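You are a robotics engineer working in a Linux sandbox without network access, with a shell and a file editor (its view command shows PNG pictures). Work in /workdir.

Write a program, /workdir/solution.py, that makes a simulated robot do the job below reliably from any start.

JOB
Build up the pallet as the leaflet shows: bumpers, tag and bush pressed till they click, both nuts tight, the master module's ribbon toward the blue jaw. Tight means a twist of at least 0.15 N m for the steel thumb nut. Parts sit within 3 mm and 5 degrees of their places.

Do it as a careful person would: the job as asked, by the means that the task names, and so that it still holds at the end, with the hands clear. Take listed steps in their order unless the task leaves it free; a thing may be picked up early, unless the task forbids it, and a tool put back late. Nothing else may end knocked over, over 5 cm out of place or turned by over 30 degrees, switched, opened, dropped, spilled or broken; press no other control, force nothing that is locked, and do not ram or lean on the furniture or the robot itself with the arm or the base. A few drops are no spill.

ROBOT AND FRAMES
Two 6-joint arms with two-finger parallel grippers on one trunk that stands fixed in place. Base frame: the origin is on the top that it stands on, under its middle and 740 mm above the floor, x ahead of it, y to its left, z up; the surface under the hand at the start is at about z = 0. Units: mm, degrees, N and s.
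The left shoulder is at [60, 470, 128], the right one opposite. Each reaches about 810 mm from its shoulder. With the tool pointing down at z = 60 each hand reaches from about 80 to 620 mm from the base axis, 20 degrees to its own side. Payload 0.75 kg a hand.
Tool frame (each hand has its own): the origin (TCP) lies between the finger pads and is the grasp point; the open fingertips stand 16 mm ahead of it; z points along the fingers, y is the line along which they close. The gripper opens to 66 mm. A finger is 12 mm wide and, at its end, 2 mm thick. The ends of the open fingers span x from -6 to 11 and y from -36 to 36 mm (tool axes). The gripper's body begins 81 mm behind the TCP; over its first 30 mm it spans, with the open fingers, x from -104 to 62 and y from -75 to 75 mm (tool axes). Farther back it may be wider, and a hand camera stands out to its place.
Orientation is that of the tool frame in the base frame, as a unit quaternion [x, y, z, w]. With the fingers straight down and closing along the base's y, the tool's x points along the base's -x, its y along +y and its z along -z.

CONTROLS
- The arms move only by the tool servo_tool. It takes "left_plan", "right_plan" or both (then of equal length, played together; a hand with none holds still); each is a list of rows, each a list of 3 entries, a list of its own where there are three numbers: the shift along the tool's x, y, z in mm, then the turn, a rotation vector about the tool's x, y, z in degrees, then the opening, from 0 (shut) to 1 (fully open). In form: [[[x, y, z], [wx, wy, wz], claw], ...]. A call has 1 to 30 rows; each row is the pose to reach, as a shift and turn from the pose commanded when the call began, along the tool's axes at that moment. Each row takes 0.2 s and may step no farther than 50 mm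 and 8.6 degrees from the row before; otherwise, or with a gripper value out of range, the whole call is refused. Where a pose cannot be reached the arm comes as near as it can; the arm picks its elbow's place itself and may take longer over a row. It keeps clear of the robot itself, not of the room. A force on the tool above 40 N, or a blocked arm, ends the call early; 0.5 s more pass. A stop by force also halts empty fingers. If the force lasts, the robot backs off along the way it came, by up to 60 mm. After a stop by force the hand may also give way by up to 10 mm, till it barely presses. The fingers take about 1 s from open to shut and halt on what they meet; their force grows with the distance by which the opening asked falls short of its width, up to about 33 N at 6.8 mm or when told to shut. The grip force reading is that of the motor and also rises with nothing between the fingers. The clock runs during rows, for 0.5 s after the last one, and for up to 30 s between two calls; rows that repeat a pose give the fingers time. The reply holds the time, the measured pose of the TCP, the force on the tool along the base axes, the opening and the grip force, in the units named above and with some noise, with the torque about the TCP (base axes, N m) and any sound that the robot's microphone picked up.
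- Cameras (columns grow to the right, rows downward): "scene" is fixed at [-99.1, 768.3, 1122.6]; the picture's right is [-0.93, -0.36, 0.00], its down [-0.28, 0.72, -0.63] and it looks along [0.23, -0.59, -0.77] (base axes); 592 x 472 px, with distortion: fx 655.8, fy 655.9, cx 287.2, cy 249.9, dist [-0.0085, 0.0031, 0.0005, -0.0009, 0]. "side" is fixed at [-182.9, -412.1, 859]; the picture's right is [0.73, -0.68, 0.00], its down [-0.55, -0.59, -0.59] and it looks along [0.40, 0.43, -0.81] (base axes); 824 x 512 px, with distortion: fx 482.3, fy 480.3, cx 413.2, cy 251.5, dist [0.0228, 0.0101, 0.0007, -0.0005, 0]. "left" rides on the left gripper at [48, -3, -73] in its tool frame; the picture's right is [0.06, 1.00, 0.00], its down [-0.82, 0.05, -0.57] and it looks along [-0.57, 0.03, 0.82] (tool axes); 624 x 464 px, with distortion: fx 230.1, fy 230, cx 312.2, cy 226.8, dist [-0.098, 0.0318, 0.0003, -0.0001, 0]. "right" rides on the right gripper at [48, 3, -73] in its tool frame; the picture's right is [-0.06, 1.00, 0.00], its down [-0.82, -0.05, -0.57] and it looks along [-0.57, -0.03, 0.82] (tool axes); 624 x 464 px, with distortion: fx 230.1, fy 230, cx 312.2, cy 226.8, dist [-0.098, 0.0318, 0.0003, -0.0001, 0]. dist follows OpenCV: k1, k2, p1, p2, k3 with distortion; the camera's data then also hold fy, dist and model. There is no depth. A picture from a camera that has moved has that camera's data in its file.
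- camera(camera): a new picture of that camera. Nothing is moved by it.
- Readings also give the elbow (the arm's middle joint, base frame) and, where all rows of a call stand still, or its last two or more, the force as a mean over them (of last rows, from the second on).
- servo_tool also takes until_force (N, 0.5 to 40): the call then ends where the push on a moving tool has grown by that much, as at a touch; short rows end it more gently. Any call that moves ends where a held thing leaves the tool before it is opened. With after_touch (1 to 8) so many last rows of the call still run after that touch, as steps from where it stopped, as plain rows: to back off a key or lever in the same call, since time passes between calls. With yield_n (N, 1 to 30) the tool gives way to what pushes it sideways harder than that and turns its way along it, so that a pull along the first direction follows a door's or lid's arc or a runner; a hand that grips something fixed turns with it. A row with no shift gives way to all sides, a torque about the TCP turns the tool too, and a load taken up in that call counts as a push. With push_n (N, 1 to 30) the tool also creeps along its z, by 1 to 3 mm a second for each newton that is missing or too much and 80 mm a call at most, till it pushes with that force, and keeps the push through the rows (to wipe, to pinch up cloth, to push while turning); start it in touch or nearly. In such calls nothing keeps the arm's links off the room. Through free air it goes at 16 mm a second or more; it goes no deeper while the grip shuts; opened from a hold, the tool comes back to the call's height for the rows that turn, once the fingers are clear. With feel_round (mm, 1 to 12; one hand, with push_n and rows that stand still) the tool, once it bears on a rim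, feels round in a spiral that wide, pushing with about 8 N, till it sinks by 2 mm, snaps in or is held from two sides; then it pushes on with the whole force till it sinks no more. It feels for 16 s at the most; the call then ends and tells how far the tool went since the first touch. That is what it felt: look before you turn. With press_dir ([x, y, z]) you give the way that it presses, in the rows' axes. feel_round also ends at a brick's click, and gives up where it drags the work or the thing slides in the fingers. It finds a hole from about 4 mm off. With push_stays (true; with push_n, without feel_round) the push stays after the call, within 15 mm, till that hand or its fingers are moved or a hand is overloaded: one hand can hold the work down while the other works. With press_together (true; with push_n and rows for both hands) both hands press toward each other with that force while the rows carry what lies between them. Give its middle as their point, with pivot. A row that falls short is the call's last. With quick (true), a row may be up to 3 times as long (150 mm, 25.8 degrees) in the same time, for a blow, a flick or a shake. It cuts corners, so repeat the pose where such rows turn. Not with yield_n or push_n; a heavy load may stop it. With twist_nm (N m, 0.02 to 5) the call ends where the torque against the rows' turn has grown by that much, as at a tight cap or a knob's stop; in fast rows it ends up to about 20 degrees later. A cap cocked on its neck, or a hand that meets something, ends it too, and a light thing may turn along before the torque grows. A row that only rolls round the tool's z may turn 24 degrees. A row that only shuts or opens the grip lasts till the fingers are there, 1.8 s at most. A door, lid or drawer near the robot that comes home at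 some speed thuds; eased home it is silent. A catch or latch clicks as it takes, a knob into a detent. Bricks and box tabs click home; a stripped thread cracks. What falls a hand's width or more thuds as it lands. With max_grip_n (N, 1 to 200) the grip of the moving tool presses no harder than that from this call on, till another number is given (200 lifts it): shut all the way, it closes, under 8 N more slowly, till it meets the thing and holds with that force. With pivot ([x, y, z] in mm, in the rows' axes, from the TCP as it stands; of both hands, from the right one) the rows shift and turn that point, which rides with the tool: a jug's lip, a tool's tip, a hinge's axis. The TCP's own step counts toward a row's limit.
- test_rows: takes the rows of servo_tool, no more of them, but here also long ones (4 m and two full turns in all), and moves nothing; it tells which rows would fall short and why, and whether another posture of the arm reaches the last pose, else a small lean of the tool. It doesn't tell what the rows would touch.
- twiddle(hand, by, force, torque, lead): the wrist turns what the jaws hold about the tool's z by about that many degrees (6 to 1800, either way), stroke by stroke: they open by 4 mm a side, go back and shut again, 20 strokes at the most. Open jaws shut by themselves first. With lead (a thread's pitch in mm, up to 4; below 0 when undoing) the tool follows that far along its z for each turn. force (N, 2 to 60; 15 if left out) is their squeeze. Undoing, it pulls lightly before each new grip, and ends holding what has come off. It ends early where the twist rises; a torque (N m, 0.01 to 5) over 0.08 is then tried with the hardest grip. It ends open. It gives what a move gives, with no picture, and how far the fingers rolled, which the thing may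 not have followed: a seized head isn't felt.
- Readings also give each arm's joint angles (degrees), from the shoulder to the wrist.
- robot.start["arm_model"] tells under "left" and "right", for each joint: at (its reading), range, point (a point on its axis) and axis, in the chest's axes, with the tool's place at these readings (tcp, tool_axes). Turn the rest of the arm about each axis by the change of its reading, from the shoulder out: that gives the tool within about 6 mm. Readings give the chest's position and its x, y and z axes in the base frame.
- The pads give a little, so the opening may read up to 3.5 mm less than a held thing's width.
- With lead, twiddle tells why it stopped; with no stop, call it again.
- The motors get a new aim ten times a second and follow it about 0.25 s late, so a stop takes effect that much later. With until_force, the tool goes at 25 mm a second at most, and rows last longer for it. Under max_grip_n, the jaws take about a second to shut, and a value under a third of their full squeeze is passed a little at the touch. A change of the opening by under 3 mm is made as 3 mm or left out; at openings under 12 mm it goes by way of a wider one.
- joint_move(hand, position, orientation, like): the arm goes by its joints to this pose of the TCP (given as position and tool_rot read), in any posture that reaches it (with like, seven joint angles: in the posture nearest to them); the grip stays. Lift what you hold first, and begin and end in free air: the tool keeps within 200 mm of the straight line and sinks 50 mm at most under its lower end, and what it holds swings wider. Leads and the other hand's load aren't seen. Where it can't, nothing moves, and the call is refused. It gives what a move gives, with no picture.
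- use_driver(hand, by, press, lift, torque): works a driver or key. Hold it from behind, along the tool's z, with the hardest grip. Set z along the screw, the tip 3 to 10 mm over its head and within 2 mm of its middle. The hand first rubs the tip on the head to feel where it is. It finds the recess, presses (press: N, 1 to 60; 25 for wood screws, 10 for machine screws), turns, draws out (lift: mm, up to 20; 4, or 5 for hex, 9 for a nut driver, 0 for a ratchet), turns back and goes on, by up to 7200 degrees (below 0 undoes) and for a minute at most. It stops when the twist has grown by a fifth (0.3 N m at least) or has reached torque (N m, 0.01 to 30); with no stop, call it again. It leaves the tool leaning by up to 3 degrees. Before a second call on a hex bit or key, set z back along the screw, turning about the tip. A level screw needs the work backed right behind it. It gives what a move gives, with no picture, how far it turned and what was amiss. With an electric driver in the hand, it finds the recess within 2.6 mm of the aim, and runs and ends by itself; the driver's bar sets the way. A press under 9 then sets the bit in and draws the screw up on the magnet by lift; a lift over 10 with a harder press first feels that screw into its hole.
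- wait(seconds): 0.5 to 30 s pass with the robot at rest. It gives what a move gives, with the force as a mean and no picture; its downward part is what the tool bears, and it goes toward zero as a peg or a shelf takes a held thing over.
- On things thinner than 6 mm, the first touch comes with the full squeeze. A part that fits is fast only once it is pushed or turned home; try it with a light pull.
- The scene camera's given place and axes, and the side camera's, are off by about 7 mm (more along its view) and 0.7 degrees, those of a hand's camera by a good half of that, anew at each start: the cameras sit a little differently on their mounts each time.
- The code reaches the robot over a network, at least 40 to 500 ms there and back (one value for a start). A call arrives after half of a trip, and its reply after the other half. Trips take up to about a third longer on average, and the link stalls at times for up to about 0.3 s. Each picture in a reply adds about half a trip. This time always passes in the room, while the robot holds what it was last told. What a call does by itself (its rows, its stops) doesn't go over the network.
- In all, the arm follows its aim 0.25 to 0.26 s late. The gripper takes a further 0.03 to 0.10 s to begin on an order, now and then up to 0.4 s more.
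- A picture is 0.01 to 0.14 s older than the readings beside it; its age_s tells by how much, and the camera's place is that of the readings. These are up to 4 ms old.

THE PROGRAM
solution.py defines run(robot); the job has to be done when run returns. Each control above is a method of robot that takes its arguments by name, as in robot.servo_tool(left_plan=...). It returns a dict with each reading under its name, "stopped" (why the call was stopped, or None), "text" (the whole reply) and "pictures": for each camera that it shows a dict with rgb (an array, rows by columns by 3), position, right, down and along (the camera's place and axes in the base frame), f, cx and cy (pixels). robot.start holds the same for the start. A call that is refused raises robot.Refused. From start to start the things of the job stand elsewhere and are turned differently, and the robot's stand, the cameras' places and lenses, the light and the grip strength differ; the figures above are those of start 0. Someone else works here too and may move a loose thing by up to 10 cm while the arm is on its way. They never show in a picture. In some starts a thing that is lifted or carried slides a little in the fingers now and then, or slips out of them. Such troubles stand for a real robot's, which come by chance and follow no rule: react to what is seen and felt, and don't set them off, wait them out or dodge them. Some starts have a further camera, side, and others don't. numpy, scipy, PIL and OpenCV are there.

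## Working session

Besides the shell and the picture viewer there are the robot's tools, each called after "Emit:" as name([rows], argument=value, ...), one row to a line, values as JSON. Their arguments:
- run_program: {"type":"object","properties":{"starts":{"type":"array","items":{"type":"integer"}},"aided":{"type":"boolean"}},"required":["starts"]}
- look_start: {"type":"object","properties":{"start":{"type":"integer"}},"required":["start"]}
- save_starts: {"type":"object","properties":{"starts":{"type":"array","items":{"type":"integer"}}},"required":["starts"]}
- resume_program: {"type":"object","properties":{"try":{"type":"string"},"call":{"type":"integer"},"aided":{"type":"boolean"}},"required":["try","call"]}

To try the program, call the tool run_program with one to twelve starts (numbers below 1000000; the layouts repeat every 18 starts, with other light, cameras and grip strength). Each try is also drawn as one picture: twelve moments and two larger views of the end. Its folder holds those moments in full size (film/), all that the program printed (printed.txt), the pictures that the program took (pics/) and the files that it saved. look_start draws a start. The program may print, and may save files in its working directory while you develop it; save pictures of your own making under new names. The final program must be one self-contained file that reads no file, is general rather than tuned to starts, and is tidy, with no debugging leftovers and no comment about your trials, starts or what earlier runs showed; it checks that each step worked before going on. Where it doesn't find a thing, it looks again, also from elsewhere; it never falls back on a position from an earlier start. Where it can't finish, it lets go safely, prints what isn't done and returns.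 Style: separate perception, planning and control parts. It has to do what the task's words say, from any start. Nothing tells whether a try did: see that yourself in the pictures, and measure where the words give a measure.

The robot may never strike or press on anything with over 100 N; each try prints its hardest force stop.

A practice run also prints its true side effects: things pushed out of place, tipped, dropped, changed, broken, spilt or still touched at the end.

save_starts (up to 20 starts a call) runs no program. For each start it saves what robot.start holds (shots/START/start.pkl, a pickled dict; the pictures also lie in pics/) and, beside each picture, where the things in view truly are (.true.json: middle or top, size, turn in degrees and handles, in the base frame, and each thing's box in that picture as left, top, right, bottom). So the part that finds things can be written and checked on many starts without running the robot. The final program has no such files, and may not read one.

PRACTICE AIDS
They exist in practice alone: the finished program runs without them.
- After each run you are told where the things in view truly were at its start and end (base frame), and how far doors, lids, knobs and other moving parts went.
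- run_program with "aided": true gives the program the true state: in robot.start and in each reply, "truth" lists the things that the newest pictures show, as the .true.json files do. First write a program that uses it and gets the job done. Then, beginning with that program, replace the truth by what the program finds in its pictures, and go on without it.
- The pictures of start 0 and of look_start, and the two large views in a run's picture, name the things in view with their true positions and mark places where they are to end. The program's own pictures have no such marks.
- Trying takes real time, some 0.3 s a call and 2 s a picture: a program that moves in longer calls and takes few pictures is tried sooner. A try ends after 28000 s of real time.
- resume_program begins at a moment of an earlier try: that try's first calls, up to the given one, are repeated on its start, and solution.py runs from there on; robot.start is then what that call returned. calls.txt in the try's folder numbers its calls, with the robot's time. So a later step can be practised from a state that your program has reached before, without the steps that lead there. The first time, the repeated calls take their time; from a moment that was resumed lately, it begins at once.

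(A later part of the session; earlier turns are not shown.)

```bash
cd /workdir && cat src/80_builder*
```

```text
# ======================================================================================
# The job
# ======================================================================================

SIDES = {"left": 1, "right": -1}


class DeadEnd(Exception):
    """The job can't go on."""


class Builder:
    SWEEP = ((320, 0), (215, 0), (185, 14))     # x and lean of views that cover the table's depth
    SPARE_MOVES = 14    # within one stage, for searching and for trying again

    def __init__(self, robot):
        start = robot.start
        chest = np.array(start["chest position"], float)
        chains = {side: Chain(start["arm_model"][side], chest) for side in SIDES}
        mounts = {}
        for side in SIDES:
            rotation = Rotation.from_quat(start[side + "_tool_rot"]).as_matrix()
            tool = pose(start[side + "_position"], rotation)
            mounts[side] = inverse(tool) @ Picture(start["pictures"][side]).given
        self.calibration = Calibration(chains, mounts)
        self.workplace = Workplace(self.calibration)
        self.planner = Planner(self.workplace, chains)
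        self.hands = {side: Hand(Arm(robot, side, chains[side], self.calibration), self.workplace)
                      for side in SIDES}
        self.out = set(SIDES)       # the hands that aren't parked
        self.stages = leaflet()
        self.done = set()

    # ---- the two hands

    def park(self, side):
        hand = self.hands[side]
        hand.travel(hand_pose((280, 430 * SIDES[side], 170), 0))
        self.out.discard(side)

    def hand(self, side):
        """A hand, with the other one out of its way."""
        for other in self.out - {side}:
            self.park(other)
        self.out.add(side)
        return self.hands[side]

    def view_from(self, side, goal):
        hand = self.hand(side)
        hand.travel(goal, FULL_OPENING)
        return hand.arm.look()

    # ---- finding the pallet and the parts

    def overviews(self):
        for x in (260, 200, 320):
            for y in (40, -40, 150, -150):
                yield self.view_from("left" if y > 0 else "right", hand_pose((x, y, 200), 0))

    def locate_pallet(self, first_views):
        for view in itertools.chain(first_views, self.overviews()):
            fit = find_pallet(view, self.workplace.base_shape)
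            if fit:
                return fit.placed
        raise DeadEnd("the pallet isn't to be seen")

    def regain_pallet(self):
        if not any(self.workplace.find_pallet_anew(view) for view in self.overviews()):
            raise DeadEnd("the pallet isn't to be seen")

    def calibrate(self, side):
        """Looks at the pallet from several sides, to learn where the hand truly is."""
        chain, centre = self.hands[side].arm.chain, self.workplace.pallet[:3, 3]
        heading = chain.heading(centre)
        out, across, up = turn((0, 0, heading)).T
        centre = centre - out * max(chain.span(centre) - 500, 0)
        views = []
        for reach, height, roll, lean in ((10, 150, 0, 0 * out), (-60, 130, 0, -20 * across),
                                          (0, 110, 90, 18 * out), (10, 100, -90, -18 * out),
                                          (-20, 100, 150 * SIDES[side], 5 * across)):
            view = self.view_from(side, hand_pose(centre + reach * out + height * up,
                                                  heading + roll, lean))
            if views and view.sight_pallet(self.workplace.base_shape):
                views.append(view)
                continue
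            fit = find_pallet(view, self.workplace.base_shape)
            if fit:
                self.calibration.add(side, view.angles, fit)
                views.append(view)
        trace("calibrated", side, len(views), self.calibration._own(side), self.calibration.values[-3:])  #dev
        if len(views) < 3:
            raise DeadEnd("the {} hand doesn't see the pallet".format(side))
        return views

    def survey(self, side):
        """Notes the parts that lie on one side of the pallet."""
        y, found = self.workplace.pallet[1, 3] + 300 * SIDES[side], []
        for x, lean in self.SWEEP:
            view = self.view_from(side, hand_pose((x, y, 170), 0, (0, lean, 0)))
            found += self.workplace.see_parts(view, KINDS)
        if found:
            x, y, _ = np.median([part.position for part in found], axis=0)
            self.workplace.see_parts(self.view_from(side, hand_pose((x + 15, y, 130), 0)), KINDS)

    def get_bearings(self, start):
        views = [hand.arm.view_in(start) for hand in self.hands.values()]
        for view in views:
            view.sight_fingers()
        self.calibration.expect_pallet(self.locate_pallet(views))
        views = []
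        for side in SIDES:
            views += self.calibrate(side)
            self.survey(side)
        self.workplace.see_table(views)
        self.workplace.homes = [part.position for part in self.workplace.loose]
        trace("loose", [(p.kind.name[-6:], p.position, p.support) for p in self.workplace.loose])  #dev

    def search_views(self):
        """Views from where the hands are, then from all over the table."""
        for side in list(self.out):
            x, y, _ = self.hands[side].arm.tool[:3, 3]
            for yaw in (0, 70 * SIDES[side]):
                yield self.view_from(side, hand_pose((x, y, 140), yaw))
        for height, yaw in ((150, 0), (110, 25)):
            for y in (300, 150, 450, 0, -150, -300, -450):
                for x, lean in self.SWEEP:
                    yield self.view_from("left" if y >= 0 else "right",
                                         hand_pose((x, y, height), yaw, (0, lean, 0)))

    def search(self, kind):
        """Looks for one more part of this kind. If it may have toppled, it is examined."""
        workplace, examined = self.workplace, []
        known = len(workplace.parts_of(kind))
        for view in self.search_views():
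            if not kind.falls:
                workplace.see_parts(view, [kind])
            for place in workplace.suspects(view, kind) if kind.falls else ():
                if all(norm(place - old) > 12 for old in examined):
                    examined.append(place)
                    if self.examine(kind, place):
                        break
            if len(workplace.parts_of(kind)) > known:
                return
        raise DeadEnd("a {} is missing".format(kind.name))

    def examine(self, kind, place):
        """Looks at a place from three sides; tells whether a part of this kind lies there."""
        side, tools = self.planner.outlooks(place)
        views = [self.view_from(side, tool) for tool in tools]
        part = self.workplace.identify(views, kind, place) if len(views) > 1 else None
        if part:
            self.workplace.loose.append(part)
        return bool(part)

    # ---- building

    def mount(self, hand, transfer):
        step, sounds = transfer.step, len(hand.arm.sounds)
        hand.insert(step, transfer.seat_turn)
        hand.let_go()
        self.inspect(hand, step, 6.0 if step.finish == "screw" else 0.0)
        if step.finish is None or step.finish == "click" and hand.clicked(sounds):
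            self.done.add(step)

    def finish(self, step):
        """Presses a mounted part till it clicks, or tightens it."""
        side, turn_by = self.planner.stance(step)
        trace("=====", side, "finish", step)  #dev
        hand = self.hand(side)
        if step.finish == "click":
            sounds = len(hand.arm.sounds)
            hand.press(step, turn_by)
            if not hand.clicked(sounds):
                raise Setback("the {} doesn't click".format(step))
        elif not hand.screw(step):
            raise Setback("the {} isn't tight".format(step))
        self.inspect(hand, step)
        self.done.add(step)

    def inspect(self, hand, step, height=0.0):
        """Checks that a step's part sits in its place, or at this height over it."""
        workplace = self.workplace
        workplace.mounted.setdefault(step, inverse(workplace.pallet) @ workplace.seat(step))
        part = workplace.see_at_seat(hand.look_at(step), step, height)
        checkpoint("truth", hand, step)  #dev
        if part:
            off = twist_between(workplace.seat(step), part.pose)
            if step.finish == "screw" or (norm(off[:2]) < 2.5 and off[2] < 3.5
                                          and tilt_of(part.pose) < 6):
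                workplace.mount(step, part.pose)
                return
            workplace.loose.append(part)
        del workplace.mounted[step]
        raise Setback("the {} doesn't sit in its place".format(step))

    def advance(self, steps):
        """Finishes one of these steps, or mounts its part, or brings a part within reach."""
        self.put_back()
        if not self.workplace.pallet_known:
            self.regain_pallet()
        for step in steps:
            if step in self.workplace.mounted:
                return self.finish(step)
        kind = steps[0].kind
        if len(self.workplace.parts_of(kind)) < len(steps):
            return self.search(kind)
        transfer = self.planner.next_transfer(steps)
        if transfer is None:
            self.workplace.loose.remove(self.workplace.parts_of(kind)[0])
            raise Setback("no hand gets at the {}".format(kind.name))
        trace("=====", transfer.side, transfer.step or ("relay", transfer.spot[:2, 3]), transfer.part.position, transfer.cost)  #dev
        hand = self.hand(transfer.side)
        hand.pick(transfer)
        if transfer.step:
            self.mount(hand, transfer)
        else:
            hand.set_down(transfer.spot)

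    def put_back(self):
        """Returns a part that is still held to where it was taken from."""
        for hand in self.hands.values():
            if hand.held:
                hand.set_down(hand.held.origin)

    def build(self):
        for stage in self.stages:
            for _ in range(self.SPARE_MOVES + 3 * len(stage)):
                steps = [step for step in stage if step not in self.done]
                if not steps:
                    break
                checkpoint("state", self)  #dev
                try:
                    self.advance(steps)
                except Setback as setback:
                    print("Trying again:", setback)
            if any(step not in self.workplace.mounted for step in stage):
                raise DeadEnd("too many setbacks")

    def withdraw(self):
        """Lets go of what is held and takes the hands out of the way."""
        for _ in range(3):
            try:
                self.put_back()
                for side in list(self.out):
                    self.park(side)
                return
            except Setback as setback:
                print("While withdrawing:", setback)


def run(robot):
    builder = Builder(robot)
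    try:
        builder.get_bearings(robot.start)
        builder.build()
    except (DeadEnd, Setback, robot.Refused) as reason:
        print("Giving up:", reason)
    builder.withdraw()
    left = [str(step) for stage in builder.stages for step in stage if step not in builder.done]
    print("Not done: " + ", ".join(left) if left else "The pallet is built up.")
```

```bash
cd /workdir && cat src/60_arm* src/70_hand*
```

```text
# ======================================================================================
# Control: one arm
# ======================================================================================

class Arm:
    """Moves the tool to true poses. Each joint trails its aim by an amount that depends on
    the way it last went, so the aim is set joint by joint, with that play taken up."""

    ROW_MM, ROW_DEG = 46.0, 8.0

    def __init__(self, robot, side, chain, calibration):
        self.robot, self.side, self.chain, self.calibration = robot, side, chain, calibration
        self.opening = FULL_OPENING
        self.read(robot.start)
        self.aim = self.angles.copy()
        self.bias = np.zeros(6)
        self.sounds = []

    # ---- readings

    def read(self, reply):
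        side = self.side
        self.reply = reply
        told = np.array(reply[side + "_joint angles"], float)[Chain.JOINTS]
        T, J = self.chain.forward(told)
        rotation = Rotation.from_quat(reply[side + "_tool_rot"]).as_matrix()
        miss = np.r_[reply[side + "_position"] - T[:3, 3], turn_vector(rotation @ T[:3, :3].T)]
        weight = np.array([1, 1, 1, 1.5, 1.5, 1.5])[:, None]
        self.angles = told + np.linalg.solve(J.T @ (weight * J) + 2 * np.eye(6),
                                             (weight * J).T @ miss)
        self.width = float(reply[side + "_gripper_width"])
        self.grip_force = float(reply[side + "_gripper_force"])
        self.force = np.array(reply[side + "_wrist_force"], float)
        self.torque = np.array(reply[side + "_torque"], float)
        return reply

    def listen(self, reply):
        if reply.get("heard"):
            self.sounds.append(str(reply["heard"]))

    def view_in(self, reply):
        return View(Picture(reply["pictures"][self.side]), self.calibration, self.side,
                    self.angles, self.width)

    def look(self):
        reply = self.robot.camera(camera=self.side)
        self.robot.note(angles=self.angles, width=self.width, side=self.side, cal=self.calibration.values.copy())  #dev
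        self.listen(reply)
        return self.view_in(reply)

    @property
    def tool(self):
        return self.calibration.tool(self.side, self.angles)

    def angles_for(self, goal, near):
        """The readings at which the tool is truly at the goal."""
        offsets = self.calibration.offsets(self.side, near)
        true = self.chain.solve(goal, near + offsets)
        return true - self.calibration.offsets(self.side, true - offsets)

    # ---- the joints' play

    def play(self, angles):
        """How far each joint stands from its aim when it rises, and when it falls."""
        shoulder, elbow = -self.chain.forward(angles)[1][2, 1:3] / RAD / 300
        rising = np.array([-0.18, 0.12 * shoulder - 0.15, -0.1, -0.18, -0.3, -0.25])
        falling = np.array([0.15, 1.58 * shoulder + 0.1, 0.9 * elbow, 0.2, 0.25, 0.2])
        return rising + self.bias, falling + self.bias

    def learn_play(self, before):
        rising, falling = self.play(self.angles)
        lag, went = self.angles - self.aim, self.angles - before
        edge = np.where(went > 0, rising, falling)
        moved = np.abs(went) > (0.1, 0.25, 0.25, 0.4, 0.4, 0.4)
        self.bias += 0.7 * np.where(moved, lag - edge, lag - np.clip(lag, rising, falling))

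    def resync(self):
        """After the robot has changed its aim by itself."""
        self.bias[:] = 0
        self.aim = self.angles - np.mean(self.play(self.angles), axis=0)

    # ---- moving

    def servo(self, twists, aim, **options):
        """Plays rows that end at the given joint aim; tells whether nothing stopped them."""
        claw = float(np.clip(self.opening / FULL_OPENING, 0, 1))
        rows = [[t[:3].tolist(), t[3:].tolist(), claw] for t in twists]
        reply = self.read(self.robot.servo_tool(**{self.side + "_plan": rows}, **options))
        self.aim = aim
        self.listen(reply)
        if reply["stopped"] or any("out of reach" in key for key in reply):
            self.resync()
            return False
        return True

    def send(self, aims):
        """Plays a list of joint aims as rows."""
        steps, last = [], self.aim
        for aim in aims:
            step = twist_between(self.chain.place(last), self.chain.place(aim))
            count = int(max(norm(step[:3]) / self.ROW_MM, norm(step[3:]) / self.ROW_DEG)) + 1
            steps += [last + (aim - last) * (k + 1) / count for k in range(count)]
            last = aim
        for first in range(0, len(steps), 30):
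            origin = self.chain.place(self.aim)
            twists = [twist_between(origin, self.chain.place(aim))
                      for aim in steps[first:first + 30]]
            if not self.servo(twists, steps[first:first + 30][-1]):
                return False
        return True

    def aims_along(self, path, ignore):
        """Aims that lead the joints through a list of readings; the first takes up play."""
        aims, here, aim = [], self.angles, self.aim
        for angles in path:
            change = angles - here
            going = np.abs(change) > ignore
            lag = np.where(change > 0, *self.play(angles))
            if not aims:
                aims.append(np.where(going, here - lag, aim))
            here = np.where(going, angles, here)
            aim = np.where(going, angles - lag, aim)
            aims.append(aim)
        return aims

    def path_to(self, goals, speed):
        """Readings along straight lines through the goals, with the wrist kept in range."""
        path, start, angles = [], self.tool, self.angles
        for goal in goals:
            ends = []
            for T in (start, goal):
                yaw = yaw_of(T @ DOWN)
                lean = turn_vector(T[:3, :3] @ hand_pose((0, 0, 0), yaw)[:3, :3].T)
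                ends.append(np.r_[T[:3, 3], lean, wrap(yaw - self.chain.heading(T[:3, 3]))])
            change = twist_between(start, goal)
            count = int(max(norm(change[:3]) / speed, norm(change[3:]) / 6.0,
                            abs(ends[1][6] - ends[0][6]) / 7.0)) + 1
            for k in range(count):
                mix = ends[0] + (ends[1] - ends[0]) * (k + 1) / count
                T = hand_pose(mix[:3], mix[6] + self.chain.heading(mix[:3]))
                angles = self.angles_for(pose(mix[:3], turn(mix[3:6]) @ T[:3, :3]), angles)
                path.append(angles)
            start = goal
        return path

    def move(self, *goals, speed=30.0, opening=None, rest=1):
        """Goes through the goals in free air; tells whether nothing stopped the arm."""
        if opening is not None:
            self.opening = opening
        path = self.path_to(goals, speed)
        before = path[-2] if len(path) > 1 else self.angles
        aims = self.aims_along(path, (0.02, 0.04, 0.04, 0.1, 0.1, 0.1))
        done = self.send(aims + aims[-1:] * rest)
        if done:
            self.learn_play(before)
        return done

    def nudge(self, shift, spin=0.0):
        """Adds a small shift and turn about the upright, both in base axes, to the aim."""
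        J = self.chain.forward(self.angles + self.calibration.offsets(self.side, self.angles))[1]
        change = np.linalg.solve(J, np.r_[shift, 0, 0, spin])
        aim = self.aim + change
        reversed_aim = self.angles + change - np.where(change > 0, *self.play(self.angles))
        if np.sign(change[0]) * (reversed_aim[0] - aim[0]) > 0 and abs(change[0]) > 0.06:
            aim[0] = reversed_aim[0]
        return self.send([aim])

    @property
    def rolled(self):
        """How far the wrist is rolled about the tool's z, which points down."""
        return self.chain.roll_sign * self.angles[5]

    def roll(self, by, pace=22.0, **options):
        shares = np.linspace(0, 1, int(abs(by) / pace) + 2)[1:]
        return self.servo(np.outer(shares, (0, 0, 0, 0, 0, by)),
                          self.aim + (0, 0, 0, 0, 0, self.chain.roll_sign * by), **options)

    def push(self, newtons):
        """Pushes along the tool's z."""
        self.servo(np.zeros((6, 6)), self.aim, push_n=newtons)
        self.resync()

    def set_opening(self, opening):
        self.opening = opening
        return self.send([self.aim])

    def bearing(self):
        """The upward force on the tool, as the shoulder's torque tells it."""
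        wrist = carry(self.tool, self.chain.wrist) - self.chain.shoulder
        outward = wrist[:2] / norm(wrist[:2])
        return self.force[2] - self.force[:2] @ outward * wrist[2] / norm(wrist[:2])


# ======================================================================================
# Control: what a hand does with parts
# ======================================================================================

class Setback(Exception):
    """Something went other than planned; what was under way has to be begun afresh."""


def raised(T, by):
    return pose((0, 0, by)) @ T


class Hand:
    CLEARANCE = 18.0        # between what is carried and what it passes over
    STIFFNESS = 2.0         # of the arm against a push from below, N per mm
    SWING = 160.0           # how far the wrist rolls either way in a stroke
    PITCH = 1.0             # of the studs' thread
    TIGHT = 0.235           # N m as read, which includes the wrist's friction

    def __init__(self, arm, workplace):
        self.arm, self.workplace = arm, workplace
        self.held = None
        self.unloaded = 0.0     # what the arm reads as its bearing in free air

    # ---- moving

    def checked(self, done):
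        if self.held and self.arm.width < self.held.kind.width - 5:
            kind, self.held = self.held.kind, None
            raise Setback("the {} slipped out of the fingers".format(kind.name))
        if not done and self.arm.reply["stopped"]:
            raise Setback("the arm was stopped by a force")
        if not done:
            self.workplace.refused.append((self.arm.side, self.arm.tool))
            raise Setback("the {} arm fell short of its goal".format(self.arm.side))

    def go(self, *goals, **options):
        self.checked(self.arm.move(*goals, **options))
        self.unloaded = self.arm.bearing()

    def travel(self, goal, opening=None):
        """Goes up, across and down, clear of all that lies on the way."""
        start, hanging, radius = self.arm.tool, TIP_Z, 55.0
        if self.held:
            hanging, radius = self.held.pose[2, 3] + 2, max(radius, self.held.kind.radius + 15)
        if max(tilt_of(start @ DOWN), tilt_of(goal @ DOWN)) > 15:
            hanging, radius = 30.0, 150.0
        level = self.workplace.top_along(start[:3, 3], goal[:3, 3], radius)
        level += hanging + self.CLEARANCE
        if start[2, 3] < level - 4:
            self.go(raised(start, level - start[2, 3]), speed=20, rest=0)
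        over = raised(goal, max(level - goal[2, 3], 0))
        self.go(over, speed=36, opening=opening)
        if level > goal[2, 3]:
            self.go(goal, speed=20)

    def load(self):
        return self.arm.bearing() - self.unloaded

    def miss(self, goal):
        """The shift and the turn about the upright from the goal to the held part, or to
        the tool if none is held."""
        here = self.arm.tool @ self.held.pose if self.held else self.arm.tool
        return here[:3, 3] - goal[:3, 3], yaw_of(here @ inverse(goal))

    def lower(self, goal, most, stride=2.5, patience=3, gate=None):
        """Steps down to the goal, steering towards it and pressing with about `most` newtons
        at most; ends at a click, too. It passes the height `gate` only when well in line.
        Returns how far above the goal it ended."""
        sounds, wound = len(self.arm.sounds), np.zeros(3)
        for _ in range(30):
            (x, y, height), spin = self.miss(goal)
            spare = most - self.load()
            patience -= spare < 1.5
            trace("  low", np.r_[x, y, height, spin], self.load(), self.arm.tool[2, 3] - self.arm.calibration.tool(self.arm.side, self.arm.aim)[2, 3], self.arm.sounds[sounds:])  #dev
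            if height < 0.4 or patience < 0 or self.clicked(sounds):
                break
            down = min(stride, height + 0.6, max(spare / self.STIFFNESS, -1))
            if gate is not None and height > gate and np.hypot(x, y) > 1.5:
                down = min(down, max(height - gate - 2, 0))
            steer = np.array([-x, -y, -spin])
            if self.load() > 3.5:       # in touch, steering only winds up the arm's springs
                steer = np.clip(wound + steer, -2.5, 2.5) - wound
                wound += steer
            self.checked(self.arm.nudge((*steer[:2], -down), steer[2]))
        return self.miss(goal)[0][2]

    def settle(self, goal):
        """Brings the tool close to a goal in free air."""
        self.go(goal, speed=5)
        for _ in range(4):
            shift = self.miss(goal)[0]
            trace("  centre", shift)  #dev
            if norm(shift * (1, 1, 0.5)) < 1.0:
                break
            self.checked(self.arm.nudge(-shift))

    def ease(self):
        """Nearly stops pressing down, without pulling."""
        for _ in range(3):
            if self.load() < 5:
                break
            self.arm.nudge((0, 0, (self.load() - 3) / (1.1 * self.STIFFNESS)))

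    def clicked(self, since):
        """Whether a part was heard to snap in, and not to pop out again."""
        heard = " ".join(self.arm.sounds[since:])
        return heard.rfind("snap") > heard.rfind("pop")

    # ---- taking and letting go

    def confirm(self, transfer, just_seen=False):
        part = transfer.part
        if not self.workplace.see_again(self.arm.look(), part, just_seen):
            self.workplace.loose.remove(part)
            self.workplace.refused.append((self.arm.side, transfer.grasp))
            raise Setback("the {} isn't where it was seen".format(part.kind.name))

    def pick(self, transfer):
        part, kind = transfer.part, transfer.part.kind
        opening = min(kind.width + PICK_GAP, FULL_OPENING)
        self.travel(raised(transfer.grasp, 60), opening)
        self.confirm(transfer)
        self.go(raised(transfer.grasp, part.top + TIP_Z + 8 - transfer.grasp[2, 3]))
        self.confirm(transfer, just_seen=True)
        for _ in range(4):
            self.go(raised(transfer.grasp, 3), speed=10)
            if -2.8 < self.lower(raised(transfer.grasp, 0.6), 6, patience=0) < 1.4:
                break
        self.arm.set_opening(0)
        trace("closed", self.arm.width, twist_between(transfer.grasp, self.arm.tool))  #dev
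        self.workplace.loose.remove(part)
        if not -4.5 < self.arm.width - kind.width < 2:
            self.arm.set_opening(opening)
            raise Setback("the fingers didn't close on the {}".format(kind.name))
        meant = inverse(transfer.grasp) @ transfer.source
        if not part.toppled:
            meant = inverse(grasp_on(kind, np.eye(4), transfer.grip))
        self.held = Held(kind, meant, self.arm.tool, transfer.source)

    def let_go(self):
        kind, self.held = self.held.kind, None
        self.ease()
        self.arm.set_opening(min(kind.width + RELEASE_GAP, FULL_OPENING))
        self.go(raised(self.arm.tool, kind.height + 18), speed=12)

    def holding_at(self, goal, height=0.0):
        """The tool's pose that puts the held part at this height over the goal."""
        return raised(goal, height) @ inverse(self.held.pose)

    def set_down(self, spot):
        kind = self.held.kind
        self.travel(self.holding_at(spot, 25))
        self.workplace.see_held(self.arm.look(), self.held)
        self.go(self.holding_at(spot, 9), speed=8)
        self.lower(raised(spot, -15), 5, patience=0)
        part = Part(kind, self.arm.tool @ self.held.pose, variances(1, 1, 1, 1, 1, 1), 1.0)
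        if tilt_of(spot) < 5:
            self.workplace.loose.append(part)
        self.let_go()

    # ---- mounting

    def look_at(self, step):
        """Measures the held part, the pallet and the step's seat in one picture."""
        view, workplace, in_hand = self.arm.look(), self.workplace, []
        if self.held:
            if not workplace.see_held(view, self.held):
                raise Setback("the {} doesn't lie right in the fingers".format(step.kind.name))
            in_hand = [(self.held.kind.shape, view.tool @ self.held.pose)]
        if not workplace.see_pallet(view, in_hand):
            raise Setback("the pallet isn't where it was seen")
        if step.host:
            workplace.see_host(view, step, in_hand)
        return view

    def insert(self, step, seat_turn):
        """Brings the held part onto its guides and down to its seat."""
        def seat(offset=(0, 0)):
            return pose((*offset, 0)) @ self.workplace.seat(step) @ flat_pose(0, 0, 0, seat_turn)

        entry, stalls = step.entry - step.seat[2, 3], []
        self.travel(self.holding_at(seat(), entry + 22))
        self.workplace.calibration.loosen(0, self.arm.side)
        self.look_at(step)
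        while len(stalls) < 9:
            offset = likeliest_offset(stalls)
            self.go(self.holding_at(seat(offset), entry + 11), speed=12)
            self.go(self.holding_at(seat(offset), entry + 4), speed=5)
            self.look_at(step)
            short = self.lower(raised(seat(offset), entry - 4), 7, patience=2, gate=4)
            stalls.append(self.miss(seat())[0][:2])
            if step.finish == "screw":
                if self.start_thread(raised(seat(offset), entry - 4), short):
                    return
            elif short < 2.3 and self.push_home(step, seat(offset)):
                return
            self.ease()
            self.go(raised(self.arm.tool, entry + 8 - self.miss(seat())[0][2]), speed=8)
        raise Setback("the {} doesn't go in".format(step))

    def push_home(self, step, seat):
        """Pushes a part along its guides; tells whether it went down to its seat."""
        clicks = step.finish == "click"
        short = self.lower(raised(seat, -6), 18 if clicks else 6, 4.0, 1) - 6
        if short > 2.2:
            short = self.lower(raised(seat, -6), 18 if clicks else 11, 2.0, 4) - 6
        trace("seated", step.kind.name[-6:], self.miss(seat)[0])  #dev
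        return short < 3.0

    def start_thread(self, goal, short):
        """Gives a nut that rests on its stud a first turn; tells whether it stayed down."""
        trace("seated", "mb nut", self.miss(goal)[0])  #dev
        if short < 1.9 or short < 4.5 and norm(self.miss(goal)[0][:2]) < 1.2:
            self.arm.roll(min(self.SWING - self.arm.rolled, 60), pace=10, twist_nm=0.1)
            trace("rolled", self.miss(goal)[0])  #dev
            return self.miss(goal)[0][2] < short + 1.0
        self.ease()
        self.arm.roll(-10)
        return False

    def press(self, step, turn_by):
        """Presses on the top of a part with both fingertips."""
        def top(height):
            seat = self.workplace.seat(step) @ flat_pose(0, 0, 0, turn_by)
            return seat @ pose((TIP_X, 0, step.kind.height + TIP_Z + height)) @ DOWN

        self.travel(top(22), step.kind.width - 5)
        self.look_at(step)
        self.go(top(6), speed=5)
        sounds = len(self.arm.sounds)
        self.lower(top(-8), 6, patience=0, gate=9)
        for _ in range(20):
            if self.load() > 27 or self.clicked(sounds) or self.miss(top(-4))[0][2] < 0:
                break
            self.checked(self.arm.nudge((0, 0, -min(3, (30 - self.load()) / self.STIFFNESS))))
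            trace("  press", self.miss(top(0))[0], self.load(), self.arm.reply.get("heard"))  #dev
        if not self.clicked(sounds):
            self.arm.push(30)
        trace("pushed", self.miss(top(0))[0], self.arm.bearing(), self.arm.reply.get("heard"))  #dev
        self.go(raised(self.arm.tool, 28), speed=12, opening=step.kind.width + RELEASE_GAP)

    def screw(self, step):
        """Turns a nut down stroke by stroke till it stops, then slowly with a fresh grip;
        tells whether it took the twist that makes it tight."""
        arm, kind = self.arm, step.kind
        height, twist, stopped = step.entry - step.seat[2, 3] - 1.5, 0.0, False

        def grip(above=0.0):
            middle = self.workplace.seat(step)[:3, 3]
            middle[2] += max(height, 0) + kind.hold + 0.5 + TIP_Z + above
            return hand_pose(middle, arm.chain.heading(middle) + self.SWING)

        self.travel(grip(25), kind.width + RELEASE_GAP)
        self.look_at(step)
        for _ in range(16):
            self.settle(grip())
            arm.set_opening(0)
            if arm.width < kind.width - 6:
                break
            start = arm.rolled
            if stopped:
                twist = self.twist_slowly()
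                stopped = twist > self.TIGHT / 2
            else:
                stopped = not arm.roll(self.SWING - start, pace=12, twist_nm=0.08)
            height -= self.PITCH * (arm.rolled - start) / 360
            trace("stroke", stopped, arm.rolled - start, twist, arm.width, height, self.miss(grip())[0])  #dev
            arm.set_opening(kind.width + RELEASE_GAP)
            if twist > self.TIGHT:
                break
            arm.roll(-self.SWING - arm.rolled)
            self.look_at(step)
        arm.set_opening(kind.width + RELEASE_GAP)
        self.go(raised(arm.tool, 30), speed=12)
        return twist > self.TIGHT

    def twist_slowly(self):
        """Rolls on in small steps, over the knurls if need be; returns the twist reached."""
        twists, width = [0.0, 0.0], self.arm.width
        for _ in range(11):
            self.arm.roll(3, pace=3)
            twists = sorted(twists + [self.arm.torque[2]])[-2:]
            trace("twist", self.arm.torque[2], self.arm.width)  #dev
            if np.mean(twists) > 1.2 * self.TIGHT or self.arm.width < width - 1.5:
                break
        return float(np.mean(twists))
```

```bash
cd /workdir && cat src/47_workplace* src/50_planning*
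```

```text
# ======================================================================================
# Perception: what is known of the workplace
# ======================================================================================

class Workplace:
    """The pallet with what is mounted on it, the loose parts, and where the table is bare."""

    BARE_CENTRE, BARE_RADIUS, BARE_PITCH = np.array([260.0, 0.0]), 240, 4.0
    LEAFLET_GAP = 170.0     # the leaflet stands at least this far behind the pallet's middle

    def __init__(self, calibration):
        self.calibration = calibration
        self.base_shape = pallet_shape()
        self.mounted = {}       # the pose of each step's part in the pallet's axes
        self.loose = []
        self.homes = []         # where parts stood at first
        self.pallet_known = True
        self.refused = []       # sides and tool poses that have proved bad
        cells = int(2 * self.BARE_RADIUS / self.BARE_PITCH)
        self.bare = np.zeros((cells, cells), bool)

    @property
    def pallet(self):
        return self.calibration.pallet

    def seat(self, step):
        if step.host is None:
            return self.pallet @ step.seat
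        return self.pallet @ self.mounted[step.host] @ inverse(step.host.seat) @ step.seat

    def mounted_things(self, *but):
        return [(step.kind.shape, self.pallet @ placed)
                for step, placed in self.mounted.items() if step not in but]

    def things(self, but=None):
        return ([(self.base_shape, self.pallet)] + self.mounted_things()
                + [(part.kind.shape, part.pose) for part in self.loose if part is not but])

    def over_pallet(self, position, margin=0.0):
        return np.abs(carry(inverse(self.pallet), position)[:2]).max() < 80 + margin

    def within_work(self, position):
        return position[0] < self.pallet[0, 3] + self.LEAFLET_GAP

    def top_along(self, start, end, radius):
        """The height of the highest thing within the radius of a level way."""
        posts = [(part.position, part.kind.radius, part.top) for part in self.loose]
        posts += [((self.pallet @ placed)[:3, 3], step.kind.radius, placed[2, 3] + step.kind.height)
                  for step, placed in self.mounted.items()]
        posts += [(self.pallet[:3, 3], 115, 23)]
        posts += [(carry(self.pallet, (x, 0, 0)), 5, 50) for x in (-58, 58)]
        way, top = end[:2] - start[:2], TRAY_RIM
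        for position, size, height in posts:
            share = np.clip((position[:2] - start[:2]) @ way / (way @ way + 1e-6), 0, 1)
            if norm(start[:2] + share * way - position[:2]) < radius + size:
                top = max(top, height)
        return top

    # ---- the pallet and what is on it

    def see_pallet(self, view, extra=()):
        """Follows the pallet, which slides when it is pushed; tells whether it was seen."""
        for slide in (0.7, 5.0):
            self.calibration.loosen(slide)
            if view.sight_pallet(self.base_shape, self.mounted_things() + list(extra)):
                self.pallet_known = True
                return True
        self.pallet_known = False
        return False

    def find_pallet_anew(self, view):
        """Looks all over a picture for the pallet with what is mounted on it."""
        assembly = pallet_shape()
        for step, placed in self.mounted.items():
            assembly.add(step.kind.shape, placed)
        fit = find_pallet(view, assembly, 0.58)
        if fit:
            self.calibration.loosen(5.0)
            self.calibration.expect_pallet(fit.placed)
        return bool(fit) and self.see_pallet(view)

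    def see_host(self, view, step, extra=()):
        """Measures where the part that carries a step's seat lies within its play."""
        host = step.host
        fit = view.fit(host.kind.shape, self.pallet @ self.mounted[host],
                       variances(0.5, 0.5, 0.2, 0.1, 0.1, 0.5 if host.kind.period else 0.1),
                       self.mounted_things(host) + list(extra))
        trace("host", fit.support, fit.count, twist_between(self.pallet @ host.seat, fit.placed))  #dev
        if fit.support > host.kind.least and fit.count > 30:
            self.mount(host, fit.placed)

    def mount(self, step, placed):
        local = inverse(self.pallet) @ placed
        yaw = wrap(yaw_of(local), step.kind.period) if step.kind.period else 0.0
        self.mounted[step] = flat_pose(*local[:2, 3], step.seat[2, 3], yaw)

    def see_at_seat(self, view, step, height):
        """The step's part as it is seen at about this height over its seat, or None."""
        kind, things = step.kind, [(self.base_shape, self.pallet)] + self.mounted_things(step)
        spin = 2.0 if kind.period else 0.1
        guess = pose((0, 0, height)) @ self.seat(step)
        close, wide = (view.fit(kind.shape, guess, spread, things)
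                       for spread in (variances(0.8, 0.8, 1.2, 1.5, 1.5, spin),
                                      variances(3, 3, 4, 9, 9, 2 * spin)))
        trace("at seat", [(f.support, f.count, twist_between(self.seat(step), f.placed)) for f in (close, wide)])  #dev
        fit = wide if wide.support > max(close.support + 0.15, kind.least + 0.1) else close
        if fit.support > 0.65 * kind.least and (view.has_colours(kind, fit.placed, True)
                                                or view.has_colours(kind, guess, True)):
            return Part(kind, fit.placed, fit.spread, fit.support)
        return None

    # ---- loose parts

    def parts_of(self, kind):
        return [part for part in self.loose if part.kind is kind]

    def see_parts(self, view, kinds):
        """Notes the parts of these kinds that lie about; returns them."""
        found = [part for part in find_parts(view, kinds) if not self.over_pallet(part.position)
                 and self.within_work(part.position)]
        found = [part for part in found if not any(
            overlap(part, old) and old.kind is not part.kind and old.merit > part.merit
            for old in self.loose)]
        self.loose = found + [old for old in self.loose
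                              if not any(overlap(part, old) for part in found)]
        trace("found", [(p.kind.name[-6:], p.support) for p in found])  #dev
        return found

    def floor_at(self, place):
        """The height of what a part that has fallen at this place would lie on."""
        if not self.over_pallet(place):
            return TRAY
        for step, placed in self.mounted.items():
            x, y, _ = np.abs(carry(inverse(self.pallet @ placed), place))
            if step.kind is PLATE and x < PLATE.length / 2 and y < PLATE.breadth / 2:
                return placed[2, 3] + PLATE.face
        return DECK

    def suspects(self, view, kind):
        """Places where the view shows what may be a part of this kind that isn't known yet."""
        def unexplained(place):
            return (self.within_work(place) and self.floor_at(place) == place[2]
                    and clearance([place + (0, 0, kind.height / 2)], self.things()[1:]) > 4)

        def distance(place):
            return norm(place[:2] - view.tool[:2, 3])

        yield from filter(unexplained, [np.r_[part.position[:2], TRAY]
                                        for part in find_parts(view, [kind])])
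        for floor in (TRAY, DECK, DECK + PILLAR.height + PLATE.face):
            places = [place for place in busy_places(view, kind, floor)
                      if unexplained(place) and distance(place) < 130]
            for place in sorted(places[:8], key=distance)[:4]:
                part = self.identify([view], kind, place)
                if part:
                    yield np.r_[part.position[:2], floor]

    def identify(self, views, kind, place):
        near = [thing for thing in self.things() if clearance([place], [thing]) < 35]
        return identify(views, kind, place, near)

    def see_again(self, view, part, just_seen=False):
        """Refines a part's pose; tells whether the part is still there."""
        kind, slip = part.kind, 1.0 if just_seen else 4.0
        spread = part.spread + variances(slip, slip, slip / 2, slip / 6, slip / 6,
                                         slip / 2 if kind.period else 0.1)
        fit = view.fit(kind.shape, part.pose, spread, self.things(part))
        trace("again", kind.name, fit.support, fit.count, twist_between(part.pose, fit.placed))  #dev
        if fit.support < 0.72 and not part.toppled:
            rivals = find_parts(view, [kind], part.position[2], part.position, kind.radius + 25)
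            if any(rival.support > fit.support + 0.1 and overlap(rival, part)
                   and norm(rival.position[:2] - fit.placed[:2, 3]) > 2 for rival in rivals):
                return False
        if fit.support > 0.9 * kind.least and (part.toppled
                                               or view.has_colours(kind, fit.placed, True)):
            part.pose, part.spread, part.support = fit.placed, fit.spread, fit.support
            return True
        return just_seen and fit.support > 0.55 * kind.least

    def see_held(self, view, held):
        """Measures how a part lies in the fingers; tells whether it is seen there."""
        kind, things = held.kind, self.mounted_things()
        if held.support:
            support = view.support(kind.shape, view.tool @ held.pose, things)
            trace("still", support, held.support)  #dev
            if support > 0.78 * held.support:
                return True
        spin = 0.7 if kind.period else 0.1
        close, wide = (view.fit(kind.shape, view.tool @ held.squared(), spread, things)
                       for spread in (variances(0.9, 0.4, 0.9, 0.8, 2.5, spin),
                                      variances(3, 0.5, 3, 1.2, 10, spin)))
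        fit = wide if wide.support > max(close.support + 0.06, kind.least) else close
        trace("held", [close.support, wide.support], fit.count, twist_between(view.tool @ held.meant, fit.placed))  #dev
        if fit.support < 0.7 * kind.least:
            return False
        held.pose, held.support = inverse(view.tool) @ fit.placed, fit.support
        return True

    def free_places(self, part):
        """The places from which parts have been taken and where there is room for this one."""
        return [home for home in self.homes
                if all(norm((home - other.position)[:2]) > other.kind.radius + part.kind.radius + 20
                       for other in self.loose if other is not part)]

    # ---- the bare table

    def see_table(self, views):
        """Marks the cells that show the colour of the table behind the pallet."""
        tops = [TopView(view, 0, self.BARE_PITCH, self.BARE_CENTRE, self.BARE_RADIUS)
                for view in views]
        for top in tops:
            rows, columns = np.nonzero(top.valid)
            places = top.place(rows[:, None], columns[:, None])
            colours = top.image[top.valid]
            tints = colours / (colours.sum(1, keepdims=True) + 1)
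            x, y = (places - self.pallet[:2, 3]).T
            beside = (np.abs(x) > 120) & (np.abs(x) < 160) & (np.abs(y) < 70)
            if beside.sum() > 40:
                alike = np.linalg.norm(tints - np.median(tints[beside], axis=0), axis=1) < 0.035
                alike &= colours.sum(1) > 0.65 * np.median(colours[beside].sum(1))
                self.bare[self._cells(places[alike])] = True

    def _cells(self, places):
        cells = np.rint((places - self.BARE_CENTRE + self.BARE_RADIUS) / self.BARE_PITCH)
        cells = cells.astype(int).clip(0, len(self.bare) - 1)
        return cells[..., 1], cells[..., 0]

    def room_at(self, places):
        """How far the table is bare round these places."""
        bare = cv2.medianBlur(self.bare.astype(np.uint8), 3)
        room = cv2.distanceTransform(np.pad(bare[1:-1, 1:-1], 1), cv2.DIST_L2, 5)
        room = room[self._cells(places)] * self.BARE_PITCH
        for part in self.loose:
            room = np.minimum(room, np.linalg.norm(places - part.position[:2], axis=-1)
                              - part.kind.radius)
        return room


# ======================================================================================
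# Planning: which hand takes which part where, and how it is turned
# ======================================================================================

PICK_GAP, RELEASE_GAP = 16.0, 11.0      # how much wider than a part the fingers open
NEVER = 1000.0                          # the cost of what can't be done


def grasp_on(kind, placed, grip):
    """The tool's pose for taking a part, turned by `grip` against it. A nut is held near the
    axis that the wrist rolls about, other parts in the middle of the fingertips."""
    middle = 1.5 if kind is NUT else TIP_X
    foot = carry(placed, (0, 0, kind.height / 2)) - (0, 0, kind.height / 2)
    return flat_pose(*foot, yaw_of(placed) + grip) @ pose((middle, 0, kind.hold + TIP_Z)) @ DOWN


def grasp_across(kind, placed, grip, lean):
    """The tool's pose for taking a toppled part by its waist, leaning the way that it lies."""
    rotation = turn((0, 0, bearing_of(placed))) @ turn((0, lean, 0)) @ turn((0, 0, grip))
    waist = carry(placed, (0, 0, kind.waist))
    tips = 5.0 if tilt_of(placed) < 135 else 0.5
    return pose(waist, rotation) @ pose((TIP_X, 0, TIP_Z - tips)) @ DOWN


def equal_turns(kind):
    return np.arange(0, 360, kind.period or 15)


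def finger_points(opening):
    """Points round the lower part of both fingers, in the tool's axes."""
    return np.array([(x, side * (opening / 2 + y), TIP_Z - up)
                     for up in (0, 7, 14, 22, 32, 45) for side in (1, -1)
                     for x in (-1.5 - 0.37 * up, TIP_X, 8.4 + 0.2 * up)
                     for y in (0.1 * up, 2 + 0.44 * up)])


def likeliest_offset(stalls):
    """Where a seat most likely lies from where it is seen, given the offsets at which a part
    didn't go in."""
    places = np.array(list(itertools.product(np.arange(-8, 9) * 0.3, repeat=2)))
    chance = np.exp(-0.5 * (places ** 2).sum(1) / 1.0 ** 2)
    for stall in stalls:
        chance *= 1 - 0.6 * np.exp(-0.5 * ((places - stall) ** 2).sum(1) / 0.6 ** 2)
    return places[chance.argmax()]


class Transfer:
    """A hand takes a part, whose axes are first turned by `source_turn`, with the given grip
    and lean. It goes to a step's seat, turned by `seat_turn`, or else to a spot on the table."""

    def __init__(self, cost, side, part, grip, source_turn, step=None, seat_turn=0.0, spot=None,
                 lean=0.0):
        self.cost, self.side, self.part, self.grip, self.lean = cost, side, part, grip, lean
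        self.source_turn, self.step, self.seat_turn, self.spot = source_turn, step, seat_turn, spot

    @property
    def source(self):
        return self.part.pose @ flat_pose(0, 0, 0, self.source_turn)

    @property
    def grasp(self):
        if self.part.toppled:
            return grasp_across(self.part.kind, self.source, self.grip, self.lean)
        return grasp_on(self.part.kind, self.source, self.grip)


class Planner:
    BODY = np.array([(x, y, -81) for x in np.linspace(-104, 75, 16)
                     for y in np.linspace(-75, 75, 13)]
                    + [(66, y, -60) for y in np.linspace(-24, 24, 5)])      # and the camera
    LEANS = ((0, 0, 43), (0, 32, 43), (180, 0, 32), (180, 43, 32))  # grip, at pick, at set-down

    def __init__(self, workplace, chains):
        self.workplace, self.chains = workplace, chains

    def strain(self, side, tool, least_slack=0.0):
        """A cost for how near a pose comes to the arm's limits, the robot or the leaflet."""
        chain = self.chains[side]
        roll = abs(wrap(yaw_of(tool @ DOWN) - chain.heading(tool[:3, 3])))
        slack = chain.slack(pose((0, 0, 12)) @ tool)
        if roll > 166 or slack < least_slack:
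            return NEVER
        body = carry(tool, self.BODY)
        behind = body - self.workplace.pallet[:3, 3]
        gaps = [np.linalg.norm(body[:, :2], axis=1).min() - 45,
                chain.span(tool[:3, 3]) - 138 - 50 * np.sin(min(roll, 90) * RAD),
                (self.workplace.LEAFLET_GAP + 0.3 * body[:, 2] - behind[:, 0]
                 + np.maximum(np.abs(behind[:, 1]) - 260, 0)).min()]
        gaps += [-10 for other, there in self.workplace.refused if other == side
                 and norm(there[:2, 3] - tool[:2, 3]) < 25
                 and abs(yaw_of(there @ inverse(tool))) < 20]
        return (2 * sum(max(10 - gap, 0) for gap in gaps) + 0.3 * max(roll - 150, 0)
                + 0.3 * max(40 - slack, 0) + 0.01 * (600 - slack))

    def crowding(self, tool, opening, things):
        """A cost for how near the open fingers come to other things."""
        gap = clearance(carry(tool, finger_points(opening)), things, 170)
        return 2 * max(6 - gap, 0) + 10 * max(1 - gap, 0)

    def grasp_costs(self, side, kind, placed, grip, gap, things, least_slack=0.0):
        """The cost of holding a part at a pose, for each turn that leaves it the same."""
        costs = []
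        for angle in equal_turns(kind):
            tool = grasp_on(kind, placed @ flat_pose(0, 0, 0, angle), grip)
            cost = self.strain(side, tool, least_slack)
            if cost < NEVER:
                cost += self.crowding(tool, min(kind.width + gap, FULL_OPENING), things)
            costs.append(cost)
        return np.array(costs)

    def seat_costs(self, side, step, grip):
        """As above at a seat, where the camera should stand over the pallet's middle."""
        kind, seat = step.kind, self.workplace.seat(step)
        costs = self.grasp_costs(side, kind, seat, grip, RELEASE_GAP,
                                 self.workplace.mounted_things(step, step.host), 10)
        entry = pose((0, 0, step.entry - seat[2, 3])) @ grasp_on(kind, seat, grip)
        costs += NEVER * (self.chains[side].slack(entry) < 10)
        x, y = step.seat[:2, 3]
        askew = np.abs(wrap(equal_turns(kind) + grip - np.arctan2(y, x) / RAD))
        return costs + askew * (0.08 if np.hypot(x, y) > 30 else 0.0)

    def pick_costs(self, side, part, grip):
        return self.grasp_costs(side, part.kind, part.pose, grip, PICK_GAP,
                                self.workplace.things(part))

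    def ways(self, kind):
        return [(side, grip) for side in self.chains
                for grip in ((0, 180) if kind.period == 360 else (0,))]

    def next_transfer(self, steps):
        """The easiest transfer that does one of the steps, or else prepares it; or None."""
        kind = steps[0].kind
        parts = self.workplace.parts_of(kind)
        if parts and all(part.toppled for part in parts):
            return self.righting(max(parts, key=lambda part: part.support))
        parts = [part for part in parts if not part.toppled]
        turns, direct = equal_turns(kind), []
        picks = {(part, way): self.pick_costs(way[0], part, way[1]) + 10 * (1 - part.support)
                 for part in parts for way in self.ways(kind)}
        seats = {(step, way): self.seat_costs(way[0], step, way[1])
                 for step in steps for way in self.ways(kind)}
        for (part, way), pick in picks.items():
            if self.workplace.over_pallet(part.position):
                pick = pick + NEVER         # it may sit askew there; the table squares it
            for step in steps:
                swing = (yaw_of(self.workplace.seat(step)) + turns[None]
                         - yaw_of(part.pose) - turns[:, None])
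                costs = pick[:, None] + seats[step, way][None] + 0.015 * np.abs(wrap(swing))
                first, second = np.unravel_index(costs.argmin(), costs.shape)
                direct.append(Transfer(costs.min(), way[0], part, way[1], turns[first], step,
                                       turns[second]))
        best = min(direct, key=lambda transfer: transfer.cost, default=None)
        if best is None or best.cost < 60:
            return best
        onward = {way: min(seats[step, way].min() for step in steps) for way in self.ways(kind)}
        relay = self.relay(kind, picks, onward)
        best = relay if relay and relay.cost + 25 < best.cost else best
        return best if best.cost < NEVER else None

    def stance(self, step):
        """The hand that best gets at a mounted part, and how it is turned against the seat."""
        costs = {side: self.seat_costs(side, step, 0) for side in self.chains}
        side = min(costs, key=lambda side: costs[side].min())
        return side, equal_turns(step.kind)[costs[side].argmin()]

    def relay(self, kind, picks, onward):
        """The easiest transfer to a bare spot from which a hand can go on to a seat."""
        things, turns, best = self.workplace.things(), equal_turns(kind), None
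        for spot, tightness in self.bare_spots(kind):
            there = {(side, grip): self.grasp_costs(side, kind, spot, grip, PICK_GAP, things)
                     for side, grip in onward}
            rest = tightness + min(there[way].min() + onward[way] for way in onward)
            for (part, way), pick in picks.items():
                cost = pick.min() + there[way].min() + rest
                if best is None or cost < best.cost:
                    best = Transfer(cost, way[0], part, way[1], turns[pick.argmin()],
                                    spot=spot @ flat_pose(0, 0, 0, turns[there[way].argmin()]))
        return best

    def leaning_cost(self, side, tool, part):
        """The cost of holding a toppled part with a tool that may lean."""
        cost = self.strain(side, tool, 10)
        if cost < NEVER:
            body, things = carry(tool, self.BODY), self.workplace.things(part)
            room = min(clearance(body, things), body[:, 2].min() - TRAY_RIM)
            cost += NEVER * (room < 3) + 2 * max(12 - room, 0)
            cost += self.crowding(tool, part.kind.width + PICK_GAP, things)
        return cost

    def righting(self, part):
        """The transfer that brings a toppled part nearest to upright: the tool takes it leaning
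        one way and sets it down, where a part has stood before, leaning the other way."""
        kind, options = part.kind, []
        tilt = min(kind.falls, key=lambda fall: abs(fall - tilt_of(part.pose)))
        next_rest = max([0] + [fall for fall in kind.falls if fall < tilt])
        for side, (grip, lean, back) in itertools.product(self.chains, self.LEANS):
            picks = [Transfer(0, side, part, grip, spin, lean=lean)
                     for spin in (equal_turns(kind) if tilt == 180 else [0])]
            pick = self.easiest([(self.leaning_cost(side, pick.grasp, part), pick, pick.grasp)
                                 for pick in picks])
            if pick is None:
                continue
            left = max(tilt - lean - back, 0)
            cost = pick.cost + 0.3 * (lean + left) + 60 * (left > 25) + 200 * (left > next_rest + 25)
            for place, bearing in itertools.product(self.workplace.free_places(part),
                                                    range(0, 360, 30)):
                spot = kind.lying(*place, bearing, left)
                tool = spot @ inverse(pick.source) @ pick.grasp
                options.append((cost + self.leaning_cost(side, tool, part),
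                                Transfer(0, side, part, grip, pick.source_turn, spot=spot, lean=lean),
                                tool))
        return self.easiest(options)

    def easiest(self, options):
        """Of (cost, transfer, tool pose) triples, the cheapest transfer that can be done."""
        for cost, transfer, tool in sorted(options, key=lambda option: option[0]):
            if cost < NEVER and self.chains[transfer.side].reaches(tool):
                transfer.cost = cost
                return transfer
        return None

    def outlooks(self, place):
        """A hand, and poses from which its camera sees a place aslant from three sides."""
        height = self.workplace.top_along(place, place, 80) + 58
        options = []
        for side, first in itertools.product(self.chains, range(0, 60, 20)):
            pairs = [[flat_pose(*place[:2], height, yaw + flip) @ pose((-20, 0, 0)) @ DOWN
                      for flip in (0, 180)] for yaw in (first - 60, first, first + 60)]
            tools = [min(pair, key=lambda tool: self.strain(side, tool)) for pair in pairs]
            options.append((sum(self.strain(side, tool) for tool in tools), side, tools))
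        _, side, tools = min(options, key=lambda option: option[0])
        return side, [tool for tool in tools if self.strain(side, tool) < 60]

    def bare_spots(self, kind):
        """Poses on the bare table within both hands' reach, each with a cost for tightness."""
        x, y = np.meshgrid(np.arange(110, 420, 8.0), np.arange(-120, 121, 8.0))
        places = np.c_[x.ravel(), y.ravel()]
        slack = np.array([min(chain.slack(hand_pose((*place, 45), 0))
                              for chain in self.chains.values()) for place in places])
        places, slack = places[slack > 5], slack[slack > 5]
        wide = min(kind.width + PICK_GAP, FULL_OPENING) / 2 + 4
        outline = np.array([(i * kind.length / 2, j * kind.breadth / 2, 0)
                            for i in np.linspace(-1, 1, 9) for j in (-1, 0, 1)]
                           + [(i, j * wide, 0) for i in (-6, 6) for j in (-1, 1)])
        spots = []
        for yaw in range(0, kind.period or 1, 15):
            if kind.period:
                room = self.workplace.room_at(
                    places[:, None] + carry(flat_pose(0, 0, 0, yaw), outline)[:, :2]).min(1)
            else:
                room = self.workplace.room_at(places) - wide
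            tightness = 2 * np.maximum(16 - room, 0) + NEVER * (room < 4)
            rank = (tightness + 0.3 * np.maximum(40 - slack, 0)
                    + np.maximum(165 - np.linalg.norm(places, axis=1), 0))
            spots += [(flat_pose(*places[k], 0, yaw), tightness[k])
                      for k in np.argsort(rank)[:3 if kind.period else 8] if rank[k] < NEVER]
        return spots
```

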